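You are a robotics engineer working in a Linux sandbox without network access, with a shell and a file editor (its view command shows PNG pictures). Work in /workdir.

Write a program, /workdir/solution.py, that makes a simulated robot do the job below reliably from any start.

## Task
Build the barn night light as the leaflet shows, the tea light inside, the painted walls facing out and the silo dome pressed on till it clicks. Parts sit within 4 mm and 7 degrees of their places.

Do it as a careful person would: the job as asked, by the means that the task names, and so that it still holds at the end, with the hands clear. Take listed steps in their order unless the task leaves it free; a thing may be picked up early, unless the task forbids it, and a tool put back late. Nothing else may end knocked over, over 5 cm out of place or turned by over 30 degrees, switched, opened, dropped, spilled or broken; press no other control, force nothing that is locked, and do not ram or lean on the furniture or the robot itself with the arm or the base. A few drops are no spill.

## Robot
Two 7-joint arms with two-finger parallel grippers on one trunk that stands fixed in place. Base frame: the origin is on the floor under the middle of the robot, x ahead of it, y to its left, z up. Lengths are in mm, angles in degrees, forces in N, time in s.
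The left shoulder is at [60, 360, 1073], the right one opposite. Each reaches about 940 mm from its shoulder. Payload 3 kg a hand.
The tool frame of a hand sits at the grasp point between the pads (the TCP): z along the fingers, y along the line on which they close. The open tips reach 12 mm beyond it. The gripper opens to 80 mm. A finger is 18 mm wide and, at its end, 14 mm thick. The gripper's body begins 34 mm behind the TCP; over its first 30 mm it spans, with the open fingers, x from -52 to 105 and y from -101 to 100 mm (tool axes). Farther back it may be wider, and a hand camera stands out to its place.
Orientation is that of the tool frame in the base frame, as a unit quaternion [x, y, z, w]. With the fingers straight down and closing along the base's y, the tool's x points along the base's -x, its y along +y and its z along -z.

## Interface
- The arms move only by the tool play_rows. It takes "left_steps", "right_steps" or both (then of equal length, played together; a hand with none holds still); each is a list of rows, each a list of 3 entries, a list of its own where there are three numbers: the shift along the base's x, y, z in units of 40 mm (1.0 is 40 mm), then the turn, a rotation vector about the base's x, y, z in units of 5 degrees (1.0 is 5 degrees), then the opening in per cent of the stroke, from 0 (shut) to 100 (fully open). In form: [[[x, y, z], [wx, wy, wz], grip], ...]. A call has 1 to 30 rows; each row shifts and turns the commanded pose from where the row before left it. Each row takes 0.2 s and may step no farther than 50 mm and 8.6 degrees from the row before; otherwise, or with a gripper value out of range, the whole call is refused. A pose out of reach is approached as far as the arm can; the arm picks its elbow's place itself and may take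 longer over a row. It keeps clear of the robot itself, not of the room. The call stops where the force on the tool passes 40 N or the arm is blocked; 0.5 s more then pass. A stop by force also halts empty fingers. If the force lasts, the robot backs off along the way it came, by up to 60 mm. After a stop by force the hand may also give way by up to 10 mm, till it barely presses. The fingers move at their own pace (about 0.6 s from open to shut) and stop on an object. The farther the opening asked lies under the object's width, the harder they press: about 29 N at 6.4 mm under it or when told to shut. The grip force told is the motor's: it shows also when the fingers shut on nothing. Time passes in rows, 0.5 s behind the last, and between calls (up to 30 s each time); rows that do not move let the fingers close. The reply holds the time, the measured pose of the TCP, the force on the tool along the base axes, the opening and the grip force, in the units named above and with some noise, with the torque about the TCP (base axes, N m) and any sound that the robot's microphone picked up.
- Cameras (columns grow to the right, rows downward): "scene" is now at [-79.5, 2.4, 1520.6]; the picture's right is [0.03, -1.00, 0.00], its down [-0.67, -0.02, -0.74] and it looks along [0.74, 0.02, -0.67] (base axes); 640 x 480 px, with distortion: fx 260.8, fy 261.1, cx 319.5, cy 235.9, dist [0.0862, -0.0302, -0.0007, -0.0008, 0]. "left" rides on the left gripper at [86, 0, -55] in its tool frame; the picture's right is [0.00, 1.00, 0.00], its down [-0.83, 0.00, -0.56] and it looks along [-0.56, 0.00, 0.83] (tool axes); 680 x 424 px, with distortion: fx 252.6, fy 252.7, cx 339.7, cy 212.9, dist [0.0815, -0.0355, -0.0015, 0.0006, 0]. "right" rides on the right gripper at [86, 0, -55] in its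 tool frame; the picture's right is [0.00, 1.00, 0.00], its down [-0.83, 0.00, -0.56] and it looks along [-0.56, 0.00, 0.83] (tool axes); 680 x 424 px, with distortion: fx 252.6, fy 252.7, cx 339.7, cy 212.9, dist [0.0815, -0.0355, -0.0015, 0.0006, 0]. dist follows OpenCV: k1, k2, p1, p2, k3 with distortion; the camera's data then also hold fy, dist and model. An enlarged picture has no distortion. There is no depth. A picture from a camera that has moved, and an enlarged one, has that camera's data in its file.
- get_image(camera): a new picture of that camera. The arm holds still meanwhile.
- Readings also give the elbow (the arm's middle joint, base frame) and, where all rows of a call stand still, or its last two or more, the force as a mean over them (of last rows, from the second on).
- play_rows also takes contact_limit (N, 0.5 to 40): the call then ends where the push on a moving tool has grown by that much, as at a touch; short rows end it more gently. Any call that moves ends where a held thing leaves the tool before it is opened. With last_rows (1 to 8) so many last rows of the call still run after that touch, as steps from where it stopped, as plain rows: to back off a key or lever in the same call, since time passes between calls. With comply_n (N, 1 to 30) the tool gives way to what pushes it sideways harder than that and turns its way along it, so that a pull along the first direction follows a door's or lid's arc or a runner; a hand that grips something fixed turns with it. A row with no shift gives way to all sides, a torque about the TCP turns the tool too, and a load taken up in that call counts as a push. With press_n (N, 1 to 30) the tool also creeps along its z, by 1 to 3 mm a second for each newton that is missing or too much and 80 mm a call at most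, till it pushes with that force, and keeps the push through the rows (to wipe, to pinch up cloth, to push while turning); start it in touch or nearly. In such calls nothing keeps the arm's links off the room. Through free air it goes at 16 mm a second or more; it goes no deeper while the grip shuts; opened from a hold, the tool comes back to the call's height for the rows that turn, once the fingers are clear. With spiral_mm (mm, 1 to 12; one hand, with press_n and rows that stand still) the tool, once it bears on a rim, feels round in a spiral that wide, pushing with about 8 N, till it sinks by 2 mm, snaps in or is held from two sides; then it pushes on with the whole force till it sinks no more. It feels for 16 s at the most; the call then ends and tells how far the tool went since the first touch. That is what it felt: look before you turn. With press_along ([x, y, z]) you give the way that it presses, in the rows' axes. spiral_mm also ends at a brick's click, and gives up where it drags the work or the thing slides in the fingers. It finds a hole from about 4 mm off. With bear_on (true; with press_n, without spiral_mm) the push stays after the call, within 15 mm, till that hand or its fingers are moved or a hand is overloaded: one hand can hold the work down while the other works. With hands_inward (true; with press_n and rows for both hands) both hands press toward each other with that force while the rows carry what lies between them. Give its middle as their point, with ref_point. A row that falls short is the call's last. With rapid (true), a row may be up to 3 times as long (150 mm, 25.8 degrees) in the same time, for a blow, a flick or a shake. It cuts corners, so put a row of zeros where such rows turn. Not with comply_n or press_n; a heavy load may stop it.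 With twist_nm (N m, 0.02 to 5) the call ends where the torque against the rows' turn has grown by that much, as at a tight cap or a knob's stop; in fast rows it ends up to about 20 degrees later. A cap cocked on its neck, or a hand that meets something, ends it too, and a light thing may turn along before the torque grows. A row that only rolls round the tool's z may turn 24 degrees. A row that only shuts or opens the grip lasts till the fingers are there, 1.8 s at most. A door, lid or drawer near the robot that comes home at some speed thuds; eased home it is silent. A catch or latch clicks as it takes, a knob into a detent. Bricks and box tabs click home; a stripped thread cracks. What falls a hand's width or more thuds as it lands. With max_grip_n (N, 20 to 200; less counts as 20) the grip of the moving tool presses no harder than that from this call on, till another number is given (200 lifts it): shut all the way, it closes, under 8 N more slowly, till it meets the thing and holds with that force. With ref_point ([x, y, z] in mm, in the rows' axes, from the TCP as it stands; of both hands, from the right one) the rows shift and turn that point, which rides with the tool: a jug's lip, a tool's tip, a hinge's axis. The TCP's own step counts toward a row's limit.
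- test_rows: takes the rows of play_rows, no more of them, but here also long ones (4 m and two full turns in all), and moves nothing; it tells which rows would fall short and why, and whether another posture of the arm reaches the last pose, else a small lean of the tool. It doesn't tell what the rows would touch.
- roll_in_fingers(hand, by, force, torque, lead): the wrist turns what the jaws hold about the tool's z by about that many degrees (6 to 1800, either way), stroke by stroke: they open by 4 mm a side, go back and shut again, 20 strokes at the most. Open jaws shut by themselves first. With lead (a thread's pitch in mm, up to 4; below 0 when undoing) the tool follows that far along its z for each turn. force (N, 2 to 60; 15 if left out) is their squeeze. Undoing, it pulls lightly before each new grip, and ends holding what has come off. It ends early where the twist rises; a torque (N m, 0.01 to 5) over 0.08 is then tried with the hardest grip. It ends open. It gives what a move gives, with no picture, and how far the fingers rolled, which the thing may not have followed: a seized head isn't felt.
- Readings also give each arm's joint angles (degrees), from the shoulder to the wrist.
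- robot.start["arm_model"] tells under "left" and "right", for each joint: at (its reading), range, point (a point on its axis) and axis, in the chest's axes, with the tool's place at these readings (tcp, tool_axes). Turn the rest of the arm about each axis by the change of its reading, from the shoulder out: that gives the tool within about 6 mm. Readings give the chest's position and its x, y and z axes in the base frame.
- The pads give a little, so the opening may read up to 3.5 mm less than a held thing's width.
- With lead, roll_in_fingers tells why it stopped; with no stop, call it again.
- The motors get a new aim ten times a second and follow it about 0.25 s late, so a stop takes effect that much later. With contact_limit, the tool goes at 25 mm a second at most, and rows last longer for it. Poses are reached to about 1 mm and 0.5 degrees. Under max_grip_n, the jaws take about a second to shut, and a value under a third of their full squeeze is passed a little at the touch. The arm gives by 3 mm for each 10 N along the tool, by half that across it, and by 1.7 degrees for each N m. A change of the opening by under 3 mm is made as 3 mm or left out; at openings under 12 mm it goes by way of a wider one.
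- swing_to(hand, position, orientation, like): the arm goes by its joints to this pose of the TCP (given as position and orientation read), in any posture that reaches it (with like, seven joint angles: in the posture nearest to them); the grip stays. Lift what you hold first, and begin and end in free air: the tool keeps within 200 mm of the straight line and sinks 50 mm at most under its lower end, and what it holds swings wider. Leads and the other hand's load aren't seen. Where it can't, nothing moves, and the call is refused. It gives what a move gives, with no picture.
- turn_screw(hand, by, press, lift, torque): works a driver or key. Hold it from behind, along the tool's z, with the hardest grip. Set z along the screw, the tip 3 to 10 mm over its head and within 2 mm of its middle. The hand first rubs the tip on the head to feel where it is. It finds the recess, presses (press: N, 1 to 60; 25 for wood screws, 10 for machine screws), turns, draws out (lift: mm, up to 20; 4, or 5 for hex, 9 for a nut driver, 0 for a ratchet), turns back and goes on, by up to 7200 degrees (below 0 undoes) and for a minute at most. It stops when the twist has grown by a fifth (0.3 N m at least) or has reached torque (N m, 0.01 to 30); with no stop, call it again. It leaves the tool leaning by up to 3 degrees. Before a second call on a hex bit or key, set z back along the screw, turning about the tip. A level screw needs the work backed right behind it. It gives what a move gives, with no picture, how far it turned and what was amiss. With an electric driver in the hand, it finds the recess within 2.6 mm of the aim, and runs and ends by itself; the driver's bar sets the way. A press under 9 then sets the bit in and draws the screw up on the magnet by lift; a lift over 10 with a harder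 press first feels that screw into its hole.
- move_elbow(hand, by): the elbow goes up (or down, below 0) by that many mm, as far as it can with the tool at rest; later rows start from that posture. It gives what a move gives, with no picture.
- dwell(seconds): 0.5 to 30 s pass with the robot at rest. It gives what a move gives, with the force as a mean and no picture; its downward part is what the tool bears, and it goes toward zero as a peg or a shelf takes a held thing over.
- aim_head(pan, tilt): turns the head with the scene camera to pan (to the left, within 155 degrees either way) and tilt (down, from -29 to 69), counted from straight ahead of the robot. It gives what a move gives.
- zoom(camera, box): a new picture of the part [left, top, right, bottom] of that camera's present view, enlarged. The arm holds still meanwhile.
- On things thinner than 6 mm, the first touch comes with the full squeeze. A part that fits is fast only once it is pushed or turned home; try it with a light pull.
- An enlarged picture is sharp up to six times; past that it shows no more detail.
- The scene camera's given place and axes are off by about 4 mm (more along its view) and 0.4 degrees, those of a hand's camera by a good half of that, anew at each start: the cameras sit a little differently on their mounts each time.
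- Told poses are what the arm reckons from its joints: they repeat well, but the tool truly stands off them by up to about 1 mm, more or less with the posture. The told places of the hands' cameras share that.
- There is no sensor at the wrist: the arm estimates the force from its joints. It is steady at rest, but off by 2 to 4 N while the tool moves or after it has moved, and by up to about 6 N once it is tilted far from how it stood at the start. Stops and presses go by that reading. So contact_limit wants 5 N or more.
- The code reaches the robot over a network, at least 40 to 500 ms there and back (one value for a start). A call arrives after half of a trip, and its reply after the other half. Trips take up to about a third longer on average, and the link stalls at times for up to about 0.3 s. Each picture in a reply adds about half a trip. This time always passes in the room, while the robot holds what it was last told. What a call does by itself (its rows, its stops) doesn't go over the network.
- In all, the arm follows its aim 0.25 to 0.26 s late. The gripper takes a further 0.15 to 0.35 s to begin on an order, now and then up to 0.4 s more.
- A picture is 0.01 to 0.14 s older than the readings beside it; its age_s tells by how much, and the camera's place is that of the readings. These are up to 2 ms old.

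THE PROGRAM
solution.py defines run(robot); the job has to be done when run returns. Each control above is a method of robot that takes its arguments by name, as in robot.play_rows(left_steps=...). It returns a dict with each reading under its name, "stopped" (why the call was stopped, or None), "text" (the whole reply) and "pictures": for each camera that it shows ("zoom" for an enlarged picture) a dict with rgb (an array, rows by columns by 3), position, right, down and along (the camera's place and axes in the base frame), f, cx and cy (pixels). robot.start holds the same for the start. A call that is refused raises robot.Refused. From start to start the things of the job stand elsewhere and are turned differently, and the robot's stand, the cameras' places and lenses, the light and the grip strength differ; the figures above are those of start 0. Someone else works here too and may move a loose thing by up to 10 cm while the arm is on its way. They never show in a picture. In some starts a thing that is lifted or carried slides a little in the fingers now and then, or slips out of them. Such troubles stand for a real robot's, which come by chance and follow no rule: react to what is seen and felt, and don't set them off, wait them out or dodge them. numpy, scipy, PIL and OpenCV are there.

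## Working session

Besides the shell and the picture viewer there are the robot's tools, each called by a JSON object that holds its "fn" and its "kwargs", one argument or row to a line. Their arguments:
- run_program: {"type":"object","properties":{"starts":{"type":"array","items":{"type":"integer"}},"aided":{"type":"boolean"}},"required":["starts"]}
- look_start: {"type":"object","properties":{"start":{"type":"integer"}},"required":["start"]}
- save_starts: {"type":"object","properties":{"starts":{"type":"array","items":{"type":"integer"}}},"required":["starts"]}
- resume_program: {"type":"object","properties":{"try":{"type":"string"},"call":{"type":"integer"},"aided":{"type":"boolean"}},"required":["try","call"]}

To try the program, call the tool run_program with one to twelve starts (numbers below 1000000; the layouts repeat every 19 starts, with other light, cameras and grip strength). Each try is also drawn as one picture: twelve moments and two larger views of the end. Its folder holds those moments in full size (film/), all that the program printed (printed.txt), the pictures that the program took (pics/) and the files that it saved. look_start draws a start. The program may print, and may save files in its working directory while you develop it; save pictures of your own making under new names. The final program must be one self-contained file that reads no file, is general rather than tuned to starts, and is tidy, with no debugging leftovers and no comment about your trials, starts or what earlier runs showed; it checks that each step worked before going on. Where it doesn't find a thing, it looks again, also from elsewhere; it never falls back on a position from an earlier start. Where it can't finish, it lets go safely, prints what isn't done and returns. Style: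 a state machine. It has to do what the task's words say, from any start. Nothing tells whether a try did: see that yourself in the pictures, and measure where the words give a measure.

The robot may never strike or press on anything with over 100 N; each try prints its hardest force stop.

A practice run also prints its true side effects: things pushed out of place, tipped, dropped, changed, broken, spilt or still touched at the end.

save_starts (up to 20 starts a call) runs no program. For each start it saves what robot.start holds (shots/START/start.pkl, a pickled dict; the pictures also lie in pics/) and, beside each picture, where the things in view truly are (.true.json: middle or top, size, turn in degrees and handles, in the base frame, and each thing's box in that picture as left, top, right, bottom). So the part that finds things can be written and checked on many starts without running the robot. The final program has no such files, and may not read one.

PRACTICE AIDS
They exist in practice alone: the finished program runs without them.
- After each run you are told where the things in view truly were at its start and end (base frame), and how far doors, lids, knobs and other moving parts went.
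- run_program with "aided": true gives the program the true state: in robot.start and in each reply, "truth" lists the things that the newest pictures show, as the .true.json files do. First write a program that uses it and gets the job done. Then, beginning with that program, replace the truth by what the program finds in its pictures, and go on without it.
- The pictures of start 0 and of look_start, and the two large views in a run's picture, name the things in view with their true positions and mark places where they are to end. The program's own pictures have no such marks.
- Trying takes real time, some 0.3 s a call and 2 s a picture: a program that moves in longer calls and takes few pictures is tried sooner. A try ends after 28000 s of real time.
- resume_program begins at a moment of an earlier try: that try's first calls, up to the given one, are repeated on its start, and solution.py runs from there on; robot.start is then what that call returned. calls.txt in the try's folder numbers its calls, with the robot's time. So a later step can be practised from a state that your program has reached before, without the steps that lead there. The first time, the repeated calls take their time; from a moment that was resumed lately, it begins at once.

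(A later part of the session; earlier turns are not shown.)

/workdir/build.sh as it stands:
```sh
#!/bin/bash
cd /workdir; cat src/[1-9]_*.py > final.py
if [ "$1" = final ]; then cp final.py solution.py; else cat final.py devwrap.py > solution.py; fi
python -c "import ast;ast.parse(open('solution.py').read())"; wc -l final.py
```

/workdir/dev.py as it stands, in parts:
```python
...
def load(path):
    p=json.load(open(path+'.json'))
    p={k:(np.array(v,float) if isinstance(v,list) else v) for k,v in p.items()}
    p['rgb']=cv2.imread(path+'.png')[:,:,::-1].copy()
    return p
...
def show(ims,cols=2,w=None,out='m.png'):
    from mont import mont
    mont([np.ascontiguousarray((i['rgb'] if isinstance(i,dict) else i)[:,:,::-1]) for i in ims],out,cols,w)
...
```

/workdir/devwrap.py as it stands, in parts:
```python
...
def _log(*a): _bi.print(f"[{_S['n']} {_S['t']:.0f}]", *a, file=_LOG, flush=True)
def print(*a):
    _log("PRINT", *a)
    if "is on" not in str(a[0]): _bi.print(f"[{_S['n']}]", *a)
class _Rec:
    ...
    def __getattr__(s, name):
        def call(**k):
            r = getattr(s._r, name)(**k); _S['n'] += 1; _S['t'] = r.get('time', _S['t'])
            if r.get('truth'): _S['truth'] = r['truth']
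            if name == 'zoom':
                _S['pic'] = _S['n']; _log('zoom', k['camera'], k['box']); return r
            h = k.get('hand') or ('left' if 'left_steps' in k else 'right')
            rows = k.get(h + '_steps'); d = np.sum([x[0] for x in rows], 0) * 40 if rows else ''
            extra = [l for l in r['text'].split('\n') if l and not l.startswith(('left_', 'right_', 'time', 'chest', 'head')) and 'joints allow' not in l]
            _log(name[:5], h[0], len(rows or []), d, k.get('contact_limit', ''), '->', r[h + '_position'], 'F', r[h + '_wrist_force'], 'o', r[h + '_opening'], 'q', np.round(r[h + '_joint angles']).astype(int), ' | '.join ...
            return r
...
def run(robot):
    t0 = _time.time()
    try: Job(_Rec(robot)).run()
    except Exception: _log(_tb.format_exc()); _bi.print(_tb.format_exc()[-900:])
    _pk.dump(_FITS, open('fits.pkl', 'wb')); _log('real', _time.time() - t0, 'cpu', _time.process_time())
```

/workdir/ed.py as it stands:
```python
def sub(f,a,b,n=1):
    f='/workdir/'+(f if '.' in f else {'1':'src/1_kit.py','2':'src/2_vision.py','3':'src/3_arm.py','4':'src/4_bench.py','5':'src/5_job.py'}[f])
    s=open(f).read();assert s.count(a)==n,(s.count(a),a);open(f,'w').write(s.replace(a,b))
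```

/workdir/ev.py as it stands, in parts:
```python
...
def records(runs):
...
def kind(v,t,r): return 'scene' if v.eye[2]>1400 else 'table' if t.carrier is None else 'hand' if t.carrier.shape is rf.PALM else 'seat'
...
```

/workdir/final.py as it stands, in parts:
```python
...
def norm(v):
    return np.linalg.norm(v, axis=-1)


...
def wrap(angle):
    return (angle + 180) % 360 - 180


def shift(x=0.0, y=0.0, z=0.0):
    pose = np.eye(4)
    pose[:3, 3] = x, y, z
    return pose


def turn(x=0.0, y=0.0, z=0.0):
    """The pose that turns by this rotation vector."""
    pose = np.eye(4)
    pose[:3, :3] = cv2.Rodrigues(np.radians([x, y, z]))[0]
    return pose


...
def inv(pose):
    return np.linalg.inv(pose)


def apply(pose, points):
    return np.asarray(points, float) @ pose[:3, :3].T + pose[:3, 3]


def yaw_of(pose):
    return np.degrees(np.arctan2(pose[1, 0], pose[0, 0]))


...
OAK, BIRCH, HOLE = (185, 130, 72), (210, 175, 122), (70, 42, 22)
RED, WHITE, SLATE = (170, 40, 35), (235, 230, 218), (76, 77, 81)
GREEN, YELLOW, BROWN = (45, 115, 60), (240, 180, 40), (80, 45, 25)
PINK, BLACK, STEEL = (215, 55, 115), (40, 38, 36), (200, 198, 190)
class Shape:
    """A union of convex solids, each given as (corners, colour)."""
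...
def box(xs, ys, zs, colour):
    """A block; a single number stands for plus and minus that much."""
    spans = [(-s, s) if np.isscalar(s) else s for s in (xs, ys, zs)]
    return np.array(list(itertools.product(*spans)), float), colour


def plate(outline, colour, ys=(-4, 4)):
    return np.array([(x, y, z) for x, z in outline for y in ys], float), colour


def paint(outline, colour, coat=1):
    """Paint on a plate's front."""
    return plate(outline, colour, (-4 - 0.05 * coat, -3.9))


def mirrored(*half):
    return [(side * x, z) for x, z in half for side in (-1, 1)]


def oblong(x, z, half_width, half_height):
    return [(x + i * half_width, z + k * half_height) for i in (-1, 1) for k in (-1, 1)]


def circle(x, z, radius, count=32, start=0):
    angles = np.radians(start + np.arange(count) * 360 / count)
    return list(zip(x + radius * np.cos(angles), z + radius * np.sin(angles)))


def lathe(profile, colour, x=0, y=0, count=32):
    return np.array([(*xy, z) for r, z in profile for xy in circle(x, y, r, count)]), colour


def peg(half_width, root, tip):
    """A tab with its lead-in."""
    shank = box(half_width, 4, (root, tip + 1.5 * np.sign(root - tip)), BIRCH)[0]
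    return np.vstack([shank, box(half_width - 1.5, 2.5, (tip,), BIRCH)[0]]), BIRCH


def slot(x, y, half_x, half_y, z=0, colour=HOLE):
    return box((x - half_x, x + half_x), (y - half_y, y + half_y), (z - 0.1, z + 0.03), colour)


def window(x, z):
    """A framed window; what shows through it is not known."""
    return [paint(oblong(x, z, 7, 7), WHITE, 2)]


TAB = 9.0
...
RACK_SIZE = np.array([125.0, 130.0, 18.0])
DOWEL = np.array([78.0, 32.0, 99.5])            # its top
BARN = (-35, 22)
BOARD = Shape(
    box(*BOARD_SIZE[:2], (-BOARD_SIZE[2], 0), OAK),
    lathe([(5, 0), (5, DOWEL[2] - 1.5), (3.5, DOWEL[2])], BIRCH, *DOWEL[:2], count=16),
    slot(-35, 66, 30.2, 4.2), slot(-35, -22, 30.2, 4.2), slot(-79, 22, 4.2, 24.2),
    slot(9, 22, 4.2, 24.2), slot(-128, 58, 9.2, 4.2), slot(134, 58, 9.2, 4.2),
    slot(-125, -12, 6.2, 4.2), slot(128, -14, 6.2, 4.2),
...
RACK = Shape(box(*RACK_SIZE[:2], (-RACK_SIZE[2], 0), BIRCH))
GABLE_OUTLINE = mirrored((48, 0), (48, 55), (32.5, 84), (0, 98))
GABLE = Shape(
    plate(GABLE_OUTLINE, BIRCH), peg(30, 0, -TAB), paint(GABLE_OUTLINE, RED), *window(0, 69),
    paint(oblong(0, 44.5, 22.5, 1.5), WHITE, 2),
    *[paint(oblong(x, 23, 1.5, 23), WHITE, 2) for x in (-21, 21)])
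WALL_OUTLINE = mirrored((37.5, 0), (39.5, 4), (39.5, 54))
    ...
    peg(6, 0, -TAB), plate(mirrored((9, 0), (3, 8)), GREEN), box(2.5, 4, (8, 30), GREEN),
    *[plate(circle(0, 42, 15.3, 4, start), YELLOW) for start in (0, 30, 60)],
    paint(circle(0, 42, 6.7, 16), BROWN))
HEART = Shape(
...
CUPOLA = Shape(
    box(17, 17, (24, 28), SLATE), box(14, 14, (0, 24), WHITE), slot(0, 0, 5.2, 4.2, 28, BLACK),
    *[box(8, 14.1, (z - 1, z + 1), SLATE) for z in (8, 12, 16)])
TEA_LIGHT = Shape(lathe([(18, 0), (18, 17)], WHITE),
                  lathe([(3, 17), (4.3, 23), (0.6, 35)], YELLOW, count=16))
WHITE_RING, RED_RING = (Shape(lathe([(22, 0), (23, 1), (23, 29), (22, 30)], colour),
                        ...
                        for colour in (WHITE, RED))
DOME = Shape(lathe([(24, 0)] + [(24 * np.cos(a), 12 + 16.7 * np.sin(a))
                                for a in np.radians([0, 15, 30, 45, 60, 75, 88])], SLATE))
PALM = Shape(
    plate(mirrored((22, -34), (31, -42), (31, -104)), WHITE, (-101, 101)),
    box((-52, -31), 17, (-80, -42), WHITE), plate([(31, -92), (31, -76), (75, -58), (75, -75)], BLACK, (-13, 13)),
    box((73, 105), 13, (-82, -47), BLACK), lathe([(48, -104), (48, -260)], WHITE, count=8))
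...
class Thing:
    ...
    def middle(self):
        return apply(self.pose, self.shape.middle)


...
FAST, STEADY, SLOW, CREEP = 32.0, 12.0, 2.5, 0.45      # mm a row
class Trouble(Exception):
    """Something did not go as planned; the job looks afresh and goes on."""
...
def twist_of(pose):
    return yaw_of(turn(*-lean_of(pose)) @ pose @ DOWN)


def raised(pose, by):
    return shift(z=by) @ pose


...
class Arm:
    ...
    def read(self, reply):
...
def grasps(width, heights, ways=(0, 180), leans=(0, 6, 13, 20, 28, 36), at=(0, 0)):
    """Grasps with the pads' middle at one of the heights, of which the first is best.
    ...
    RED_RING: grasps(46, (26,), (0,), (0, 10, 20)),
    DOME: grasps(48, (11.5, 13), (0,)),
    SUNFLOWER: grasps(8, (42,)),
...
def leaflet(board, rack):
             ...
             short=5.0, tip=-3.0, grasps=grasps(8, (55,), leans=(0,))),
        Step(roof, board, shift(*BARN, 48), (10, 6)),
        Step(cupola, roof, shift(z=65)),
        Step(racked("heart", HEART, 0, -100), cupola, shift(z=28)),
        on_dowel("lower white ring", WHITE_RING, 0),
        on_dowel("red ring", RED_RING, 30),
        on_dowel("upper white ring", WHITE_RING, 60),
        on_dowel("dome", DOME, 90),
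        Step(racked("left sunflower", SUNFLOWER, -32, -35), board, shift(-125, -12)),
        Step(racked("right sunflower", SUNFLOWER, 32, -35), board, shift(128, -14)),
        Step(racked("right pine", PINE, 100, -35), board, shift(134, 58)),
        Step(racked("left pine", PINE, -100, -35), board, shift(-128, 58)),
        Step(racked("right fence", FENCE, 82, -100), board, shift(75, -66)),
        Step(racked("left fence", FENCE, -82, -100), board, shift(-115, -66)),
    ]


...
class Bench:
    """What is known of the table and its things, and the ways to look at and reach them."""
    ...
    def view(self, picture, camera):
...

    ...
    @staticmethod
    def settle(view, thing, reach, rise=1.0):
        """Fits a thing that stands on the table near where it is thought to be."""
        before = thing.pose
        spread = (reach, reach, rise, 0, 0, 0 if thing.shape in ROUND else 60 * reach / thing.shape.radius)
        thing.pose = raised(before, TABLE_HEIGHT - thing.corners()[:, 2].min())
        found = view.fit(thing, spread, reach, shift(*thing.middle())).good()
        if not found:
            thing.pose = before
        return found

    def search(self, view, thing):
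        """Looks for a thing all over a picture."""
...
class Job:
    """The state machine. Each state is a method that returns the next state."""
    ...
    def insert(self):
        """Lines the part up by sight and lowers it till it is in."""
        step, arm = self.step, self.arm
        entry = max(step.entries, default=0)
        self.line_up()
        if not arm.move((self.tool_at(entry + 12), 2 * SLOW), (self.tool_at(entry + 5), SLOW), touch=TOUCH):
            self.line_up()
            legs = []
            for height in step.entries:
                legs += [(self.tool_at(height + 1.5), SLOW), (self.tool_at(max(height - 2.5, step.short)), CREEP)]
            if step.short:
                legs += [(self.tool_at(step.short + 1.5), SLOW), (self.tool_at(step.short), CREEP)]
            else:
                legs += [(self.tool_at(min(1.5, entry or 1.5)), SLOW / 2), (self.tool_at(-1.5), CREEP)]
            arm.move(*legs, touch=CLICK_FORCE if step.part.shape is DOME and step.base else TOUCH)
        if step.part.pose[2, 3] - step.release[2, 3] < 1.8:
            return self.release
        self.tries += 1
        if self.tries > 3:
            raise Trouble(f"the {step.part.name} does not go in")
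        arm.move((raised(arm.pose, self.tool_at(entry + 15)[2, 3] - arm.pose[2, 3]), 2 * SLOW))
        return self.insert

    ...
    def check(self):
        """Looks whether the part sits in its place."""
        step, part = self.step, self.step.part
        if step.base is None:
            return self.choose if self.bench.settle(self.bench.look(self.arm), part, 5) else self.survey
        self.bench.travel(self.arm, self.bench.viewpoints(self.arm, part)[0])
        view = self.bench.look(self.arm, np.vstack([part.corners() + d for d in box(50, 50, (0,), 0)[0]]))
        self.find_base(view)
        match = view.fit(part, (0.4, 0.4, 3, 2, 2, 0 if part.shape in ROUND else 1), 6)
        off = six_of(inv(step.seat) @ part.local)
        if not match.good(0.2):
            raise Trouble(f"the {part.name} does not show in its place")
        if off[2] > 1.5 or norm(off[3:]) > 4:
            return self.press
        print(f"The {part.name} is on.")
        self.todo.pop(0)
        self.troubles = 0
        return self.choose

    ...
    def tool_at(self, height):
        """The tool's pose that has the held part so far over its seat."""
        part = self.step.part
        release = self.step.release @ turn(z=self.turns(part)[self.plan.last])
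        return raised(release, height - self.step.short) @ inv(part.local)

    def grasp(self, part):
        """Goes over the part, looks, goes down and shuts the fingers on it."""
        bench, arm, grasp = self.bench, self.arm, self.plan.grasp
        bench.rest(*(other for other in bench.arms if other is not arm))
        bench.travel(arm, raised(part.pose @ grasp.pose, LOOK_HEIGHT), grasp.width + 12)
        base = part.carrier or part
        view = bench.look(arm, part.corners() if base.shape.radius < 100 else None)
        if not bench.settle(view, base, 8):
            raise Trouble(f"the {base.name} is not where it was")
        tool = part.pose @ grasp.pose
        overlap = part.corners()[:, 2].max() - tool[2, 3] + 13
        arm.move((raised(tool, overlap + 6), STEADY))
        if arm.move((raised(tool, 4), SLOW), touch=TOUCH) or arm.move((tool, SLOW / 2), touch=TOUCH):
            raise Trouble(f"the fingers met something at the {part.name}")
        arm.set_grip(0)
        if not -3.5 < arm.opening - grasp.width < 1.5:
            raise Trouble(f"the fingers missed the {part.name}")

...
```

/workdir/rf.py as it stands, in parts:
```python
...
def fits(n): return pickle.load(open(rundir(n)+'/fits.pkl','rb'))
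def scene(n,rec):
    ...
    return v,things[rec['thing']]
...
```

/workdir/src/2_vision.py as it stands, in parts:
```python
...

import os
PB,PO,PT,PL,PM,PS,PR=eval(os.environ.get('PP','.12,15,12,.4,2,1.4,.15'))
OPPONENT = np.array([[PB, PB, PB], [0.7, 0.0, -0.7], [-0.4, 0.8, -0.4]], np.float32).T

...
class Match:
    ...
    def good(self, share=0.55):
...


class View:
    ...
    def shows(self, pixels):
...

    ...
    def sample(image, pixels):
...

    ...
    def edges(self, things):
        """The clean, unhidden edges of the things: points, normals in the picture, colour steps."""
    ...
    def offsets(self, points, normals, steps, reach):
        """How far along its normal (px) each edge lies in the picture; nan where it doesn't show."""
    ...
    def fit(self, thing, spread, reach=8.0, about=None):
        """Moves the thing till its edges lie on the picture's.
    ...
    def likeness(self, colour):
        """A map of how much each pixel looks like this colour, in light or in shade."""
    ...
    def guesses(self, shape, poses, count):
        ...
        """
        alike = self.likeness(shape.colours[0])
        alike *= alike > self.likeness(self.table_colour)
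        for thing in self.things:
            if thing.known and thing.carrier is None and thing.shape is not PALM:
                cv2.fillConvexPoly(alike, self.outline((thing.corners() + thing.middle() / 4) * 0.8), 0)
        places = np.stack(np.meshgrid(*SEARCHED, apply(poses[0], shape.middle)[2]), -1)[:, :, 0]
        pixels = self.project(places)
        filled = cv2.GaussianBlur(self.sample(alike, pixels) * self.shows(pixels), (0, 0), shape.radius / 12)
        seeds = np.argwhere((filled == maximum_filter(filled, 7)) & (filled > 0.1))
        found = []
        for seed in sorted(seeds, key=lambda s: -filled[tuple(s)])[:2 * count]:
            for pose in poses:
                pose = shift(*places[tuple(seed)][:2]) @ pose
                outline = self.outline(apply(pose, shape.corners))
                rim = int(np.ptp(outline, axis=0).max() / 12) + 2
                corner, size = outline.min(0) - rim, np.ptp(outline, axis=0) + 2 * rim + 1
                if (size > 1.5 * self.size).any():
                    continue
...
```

```bash
cd /workdir && python - <<'EOF'
s=open('src/2_vision.py').read()
s=s.replace("import os\nPB,PO,PT,PL,PM,PS,PR=eval(os.environ.get('PP','.12,15,12,.4,2,1.4,.15'))\n","")
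import re
for k,v in dict(PB='0.12',PO='15',PT='12',PL='0.35',PM='2',PS='1.4',PR='0.15').items(): s=re.sub(r'\b%s\b'%k,v,s)
open('src/2_vision.py','w').write(s)
EOF
./build.sh; cat > rm.py <<'EOF'
# refine model dimensions on recorded pictures
import rf
from ev import *
B={
'light':(lambda r,h,a,b,c,d,e,f:Shape(lathe([(r-f,0),(r,f+.01),(r,h)],WHITE),lathe([(a,h),(b,c),(d,e)],YELLOW,count=16)),[18,17,3,4.3,23,.6,35,.25]),
'dome':(lambda r,c,h:Shape(lathe([(r,0)]+[(r*np.cos(a),c+(h-c)*np.sin(a)) for a in np.radians([0,15,30,45,60,75,88])],SLATE)),[24,12,28.7]),
'wall':(lambda w,h,x,z,s,c:(lambda O:Shape(plate(O,BIRCH),peg(24,0,-TAB),paint(O,RED),*[paint(oblong(k*x,z,s,s),WHITE,2) for k in(-1,1)]))(mirrored((w-c,0),(w,4),(w,h))),[39.5,54,18,32,7,2]),
'gable':(lambda w,a,b,c,d,z,s,e,f:(lambda O:Shape(plate(O,BIRCH),peg(30,0,-TAB),paint(O,RED),paint(oblong(0,z,s,s),WHITE,2),paint(oblong(0,e,f+1.5,1.5),WHITE,2),*[paint(oblong(x,e/2+.75,1.5,e/2+.75),WHITE,2) for x in(-f,f)]))(mirrored((w,0),(w,a),(b,c),(0,d))),[48,55,32.5,84,98,69,7,44.5,21]),
'sunflower':(lambda z,r,c,w,h,s:Shape(peg(6,0,-TAB),plate(mirrored((w,0),(3,h)),GREEN),box(s,4,(h,30),GREEN),*[plate(circle(0,z,r,4,st),YELLOW) for st in(0,30,60)],paint(circle(0,z,c,16),BROWN)),[42,15.3,6.7,9,8,2.5]),
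'roof':(lambda l,w,h,a,b,c,d,e:Shape(box(w,l,(50,h),SLATE),peg(5,h,h+TAB),*[plate([(side*x,z) for x,z in pitch],SLATE,(-l,l)) for side in(-1,1) for pitch in([(a,0),(b,0),(c,d),(32.5,36)],[(32.5,36),(c,d),(0,e),(0,50)])]),[54,11,65,52.5,57.7,35.5,39.6,55]),
'cupola':(lambda w,h,t,b:Shape(box(w,w,(t,h),SLATE),box(b,b,(0,t),WHITE),slot(0,0,5.2,4.2,h,BLACK),*[box(8,b+.1,(z-1,z+1),SLATE) for z in(8,12,16)]),[17,28,24,14]),
}
def job(name):
    build,p=B[name];p=np.array(p,float);S=[]
    for n,k,r in RR:
        if r['thing'] in IDX[name] and r['camera'][2,3]<1400: v,t=scene(n,r);S.append((v,t,t.pose,r,kind(v,t,r)))
    S=[s for s in S if s[4]!='hand'][:10]+[s for s in S if s[4]=='hand'][::3][:3]
    def score(p):
        sh=build(*p);tot=[]
        for v,t,P,r,kd in S:
            t.shape=sh;t.pose=P
            v.fit(t,(1,1,1,0,0,0) if kd=='hand' else (3,3,.02,0,0,3*(name in('roof','cupola'))) if kd=='table' else (.06,.06,.02,.2,.02,.05),2.5)
            pts,nm,st=v.edges([t]);o=v.offsets(pts,nm,st,1.5)*norm(pts-v.eye)/v.focal
            tot.append(np.nansum(1/(1+(o/.35)**2))/len(o))
        return np.mean(tot)
    best=s0=score(p)
    for d in(.6,.6,.3,.3,.15):
        for i in range(len(p)):
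            for sg in(1,-1):
                q=p.copy();q[i]+=sg*d
                if q[i]<0: continue
                s=score(q)
                if s>best+.0015: best,p=s,q;break
    return name,len(S),'%.3f>%.3f'%(s0,best),B[name][1],p
IDX=dict(light=[2],gable=[3,4],wall=[5,6],roof=[7],cupola=[8],dome=[13],sunflower=[14,15])
RR=records(sys.argv[1].split(','))
with mp.Pool(2) as P:
    for r in P.imap(job,sys.argv[2:] or B): print(*r)
EOF
export OMP_NUM_THREADS=1 OPENBLAS_NUM_THREADS=1; time python rm.py 15_19,15_4,17_4,17_7,17_10,17_19; python - <<'EOF'
import json,glob
seen={}
for f in glob.glob('/workdir/shots/*/pics/*.true.json'):
    J=json.load(open(f));J=J if isinstance(J,list) else J.get('things',J)
    for t in J: seen.setdefault(t['name'],t.get('size'))
print({k:v for k,v in seen.items() if any(w in k for w in('barn','silo','tea','cup','heart','ply','fence','rack'))})
EOF
```

```text
1377 final.py
light 13 0.650>0.715 [18, 17, 3, 4.3, 23, 0.6, 35, 0.25] [17.7 17.3  2.7  4.6 23.   0.9 35.   0.1]
dome 5 0.524>0.641 [24, 12, 28.7] [24.6  10.95 28.1 ]
wall 7 0.695>0.716 [39.5, 54, 18, 32, 7, 2] [40.1 54.6 18.  32.   7.   2. ]
gable 8 0.664>0.691 [48, 55, 32.5, 84, 98, 69, 7, 44.5, 21] [48.  55.  31.9 84.  98.  68.4  7.  43.9 20.4]
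sunflower 4 0.728>0.746 [42, 15.3, 6.7, 9, 8, 2.5] [42.   15.6   6.4   8.85  7.55  2.5 ]
roof 6 0.664>0.697 [54, 11, 65, 52.5, 57.7, 35.5, 39.6, 55] [53.85 10.4  65.15 52.5  57.85 35.65 39.6  55.  ]
cupola 12 0.779>0.820 [17, 28, 24, 14] [17.   27.85 24.45 14.  ]
{'barn base board': [320.0, 176.0, 122.0], 'barn gable': [96.0, 8.0, 107.0], 'barn side wall': [79.0, 8.0, 63.0], 'plywood pine': [40.0, 8.0, 84.0], 'plywood sunflower': [31.0, 8.0, 66.0], 'picket fence': [56.0, 8.0, 46.0], 'battery tea light': [36.0, 36.0, 35.0], 'barn roof': [116.0, 108.0, 74.0], 'cupola': [34.0, 34.0, 28.0], 'heart finial': [26.0, 8.0, 39.0], 'silo ring': [46.0, 46.0, 30.0]}
real	1m45.880s
user	3m20.066s
sys	0m1.106s
```

```bash
cd /workdir && cat > t8.py <<'EOF'
from rf import *
ims=[]
for n,k in(('17_10',48),('17_7',48)):
    v,t=scene(n,fits(n)[k]);print(v.table_colour)
    a=v.likeness(WHITE);b=v.likeness(v.table_colour)
    ims+=[v.rgb.astype(np.uint8),(np.dstack([a,a*(a>b),b])*255).astype(np.uint8)]
show(ims,2)
EOF
python t8.py; grep -E "o 4[0-9]\.[0-9]" runs/017_start4/log.txt | grep -oE " o [0-9.]+" | uniq | tr '\n' ' '
```

```text
[117.64 141.87 154.61]
[121.59 138.2  147.39]
 o 48.0  o 46.1  o 44.1  o 45.6  o 44.1  o 44.5  o 44.4  o 44.0  o 47.5 
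```

View /workdir/m.png

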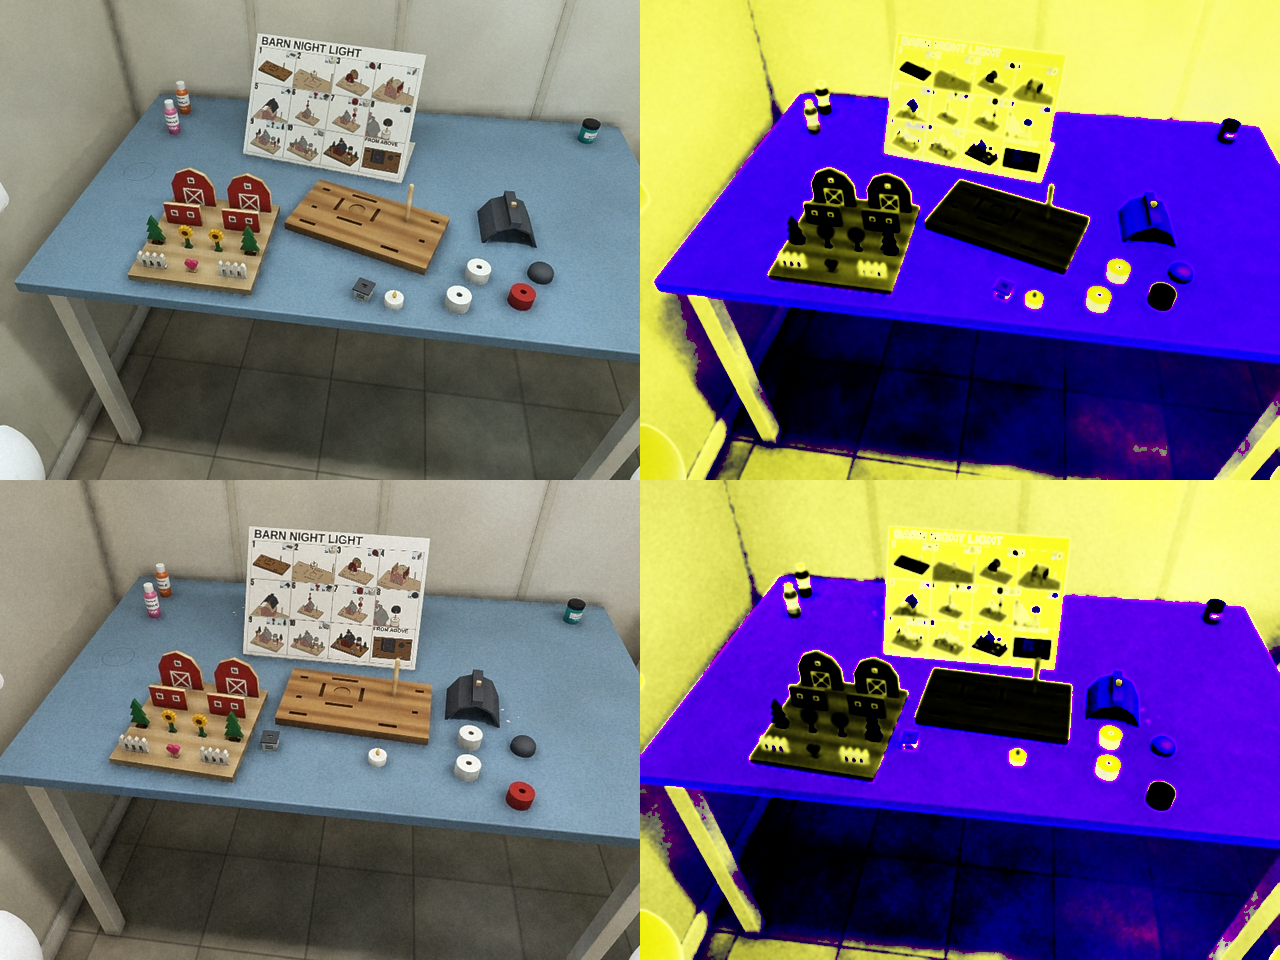

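```bash
cd /workdir && python - <<'EOF'
from ed import sub
sub('1','lathe([(3, 17), (4.3, 23), (0.6, 35)], YELLOW','lathe([(2.7, 17), (4.5, 23), (0.8, 35)], YELLOW')
sub('1','lathe([(18, 0), (18, 17)], WHITE)','lathe([(17.9, 0), (17.9, 17)], WHITE)')
sub('1','[(24, 0)] + [(24 * np.cos(a), 12 + 16.7 * np.sin(a))','[(24.5, 0)] + [(24.5 * np.cos(a), 11 + 17.1 * np.sin(a))')
sub('1','32.0, 99.5]) ','32.0, 100.0])')
sub('1','(32.5, 84), (0, 98)','(32, 84), (0, 98)')
sub('1','*window(0, 69)','*window(0, 68.3)')
sub('1','oblong(0, 44.5, 22.5, 1.5)','oblong(0, 44, 22, 1.5)')
sub('1','oblong(x, 23, 1.5, 23), WHITE, 2) for x in (-21, 21)','oblong(x, 22.7, 1.5, 22.7), WHITE, 2) for x in (-20.5, 20.5)')
sub('1','circle(0, 42, 15.3, 4, start)','circle(0, 42, 15.5, 4, start)');sub('1','circle(0, 42, 6.7, 16)','circle(0, 42, 6.5, 16)')
sub('3','DOME: grasps(48,','DOME: grasps(49,')
sub('2','''        filled = cv2.GaussianBlur(self.sample(alike, pixels) * self.shows(pixels), (0, 0), shape.radius / 12)
        seeds = np.argwhere((filled == maximum_filter(filled, 7)) & (filled > 0.1))
''','''        filled, around = (cv2.GaussianBlur(self.sample(alike, pixels) * self.shows(pixels), (0, 0), shape.radius / k)
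                          for k in (12, 5))
        filled -= 0.8 * around
        seeds = np.argwhere((filled == maximum_filter(filled, 7)) & (filled > 0.05))
''')
sub('4','''    def settle(view, thing, reach, rise=1.0):
        """Fits a thing that stands on the table near where it is thought to be."""
        before = thing.pose
''','''    def settle(view, thing, reach, rise=1.0):
        """Fits a thing that stands on the table near where it is thought to be."""
        before = thing.pose
        rise *= thing.shape in (BOARD, RACK)
''')
sub('4','''        found = view.fit(thing, spread, reach, shift(*thing.middle())).good()
        if not found:
            thing.pose = before
        return found
''','''        match = view.fit(thing, spread, reach, shift(*thing.middle()))
        if thing.shape is CUPOLA and norm(view.eye - thing.middle()) < 300:     # only its louvres tell its front
            first = thing.pose
            thing.pose = first @ turn(z=90 if yaw_of(first) < -90 else -90)
            other = view.fit(thing, spread, 2, shift(*thing.middle()))
            if (other.share - 0.5) * other.count > (match.share - 0.5) * match.count + 5:
                match = other
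            else:
                thing.pose = first
        if not match.good():
            thing.pose = before
        return match.good()
''')
sub('5','''            raise Trouble(f"the {base.name} is not where it was")
        tool = part.pose @ grasp.pose
''','''            raise Trouble(f"the {base.name} is not where it was")
        tool = part.pose @ grasp.pose
        if abs(wrap(twist_of(tool) - twist_of(arm.pose))) > 20:
            raise Trouble(f"the {base.name} is turned")
''')
sub('5','''(self.tool_at(-1.5), CREEP)]''','''(self.tool_at(-14 if step.part.shape is DOME and step.base else -1.5), CREEP)]''')
sub('5','''        if self.tries > 3:
            raise Trouble(f"the {step.part.name} does not go in")''','''        if self.tries > 6:
            raise Trouble(f"the {step.part.name} does not go in")''')
sub('5','''        return raised(release, height - self.step.short) @ inv(part.local)
''','''        probe = 0.6 * self.tries ** 0.5 * np.exp(2.4j * self.tries)
        return shift(probe.real, probe.imag, height - self.step.short) @ release @ inv(part.local)
''')
sub('5','if off[2] > 1.5 or','if off[2] > 2.2 or')
sub('5','if not match.good(0.2):','if not match.good(0.45):')
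sub('devwrap.py','''            return r
        return call''','''            _watch(r, h)
            return r
        return call
_W = {}
def _watch(r, h):
    job = _S.get('job')
    if not job or not r.get('truth'): return
    arm = getattr(job.bench, h)
    T = shift(*r[h + '_position']); T[:3, :3] = Rotation.from_quat(r[h + '_orientation']).as_matrix()
    for t in job.bench.things:
        if t.carrier is not arm.palm:
            if t.carrier is None or t.carrier.shape is not PALM: _W.pop(t.name, None)
            continue
        c = [q for q in r['truth'] if t.name.split()[-1] in q['name']]
        if not c: continue
        m = apply(T @ t.local, t.shape.middle); q = min(c, key=lambda q: norm(m - q['centre'])); loc = apply(inv(T), q['centre'])
        if t.name not in _W:
            if norm(m - q['centre']) > 30: continue
            _W[t.name] = apply(t.local, t.shape.middle)
        if norm(loc - _W[t.name]) > 2.6 and norm(_W[t.name]) < 90:
            _log('  SLIP', t.name, 'tool-frame', loc - _W[t.name], 'at', q['centre'], 'tilt', q['tilt'], 'yaw', q['yaw']); _W[t.name] = loc''')
sub('devwrap.py','try: Job(_Rec(robot)).run()',"try: _S['job'] = Job(_Rec(robot)); _S['job'].run()")
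sub('devwrap.py',"""            rows = k.get(h""","""            odd = {a: b for a, b in r.items() if not a.startswith(('left_', 'right_', 'time', 'chest', 'head', 'text', 'pict', 'truth', 'stopped'))}
            if odd: _log('  odd', odd)
            rows = k.get(h""")
EOF
./build.sh; export OMP_NUM_THREADS=1; cat > t9.py <<'EOF'
from rf import *
import time
for d in sorted(glob.glob('keep/*')):
    n=d[5:8]+'_'+d.split('start')[1];r=fits(n)[0];v,t=scene(n,r)
    b=Bench.__new__(Bench);b.things=v.things[:-6];t0=time.time();out=[]
    for t in b.things:
        if t.carrier is None: t.local=None
    for t in sorted((t for t in b.things if t.carrier is None), key=lambda t: -t.shape.radius):
        b.search(v,t)
        if not t.known: out.append('MISSING '+t.name)
    print(n,out,'%.1f'%(time.time()-t0))
EOF
python t9.py
```

```text
1391 final.py
015_19 [] 3.6
015_4 [] 3.6
017_10 [] 3.6
017_19 [] 3.4
017_4 [] 3.9
017_7 [] 3.5
```

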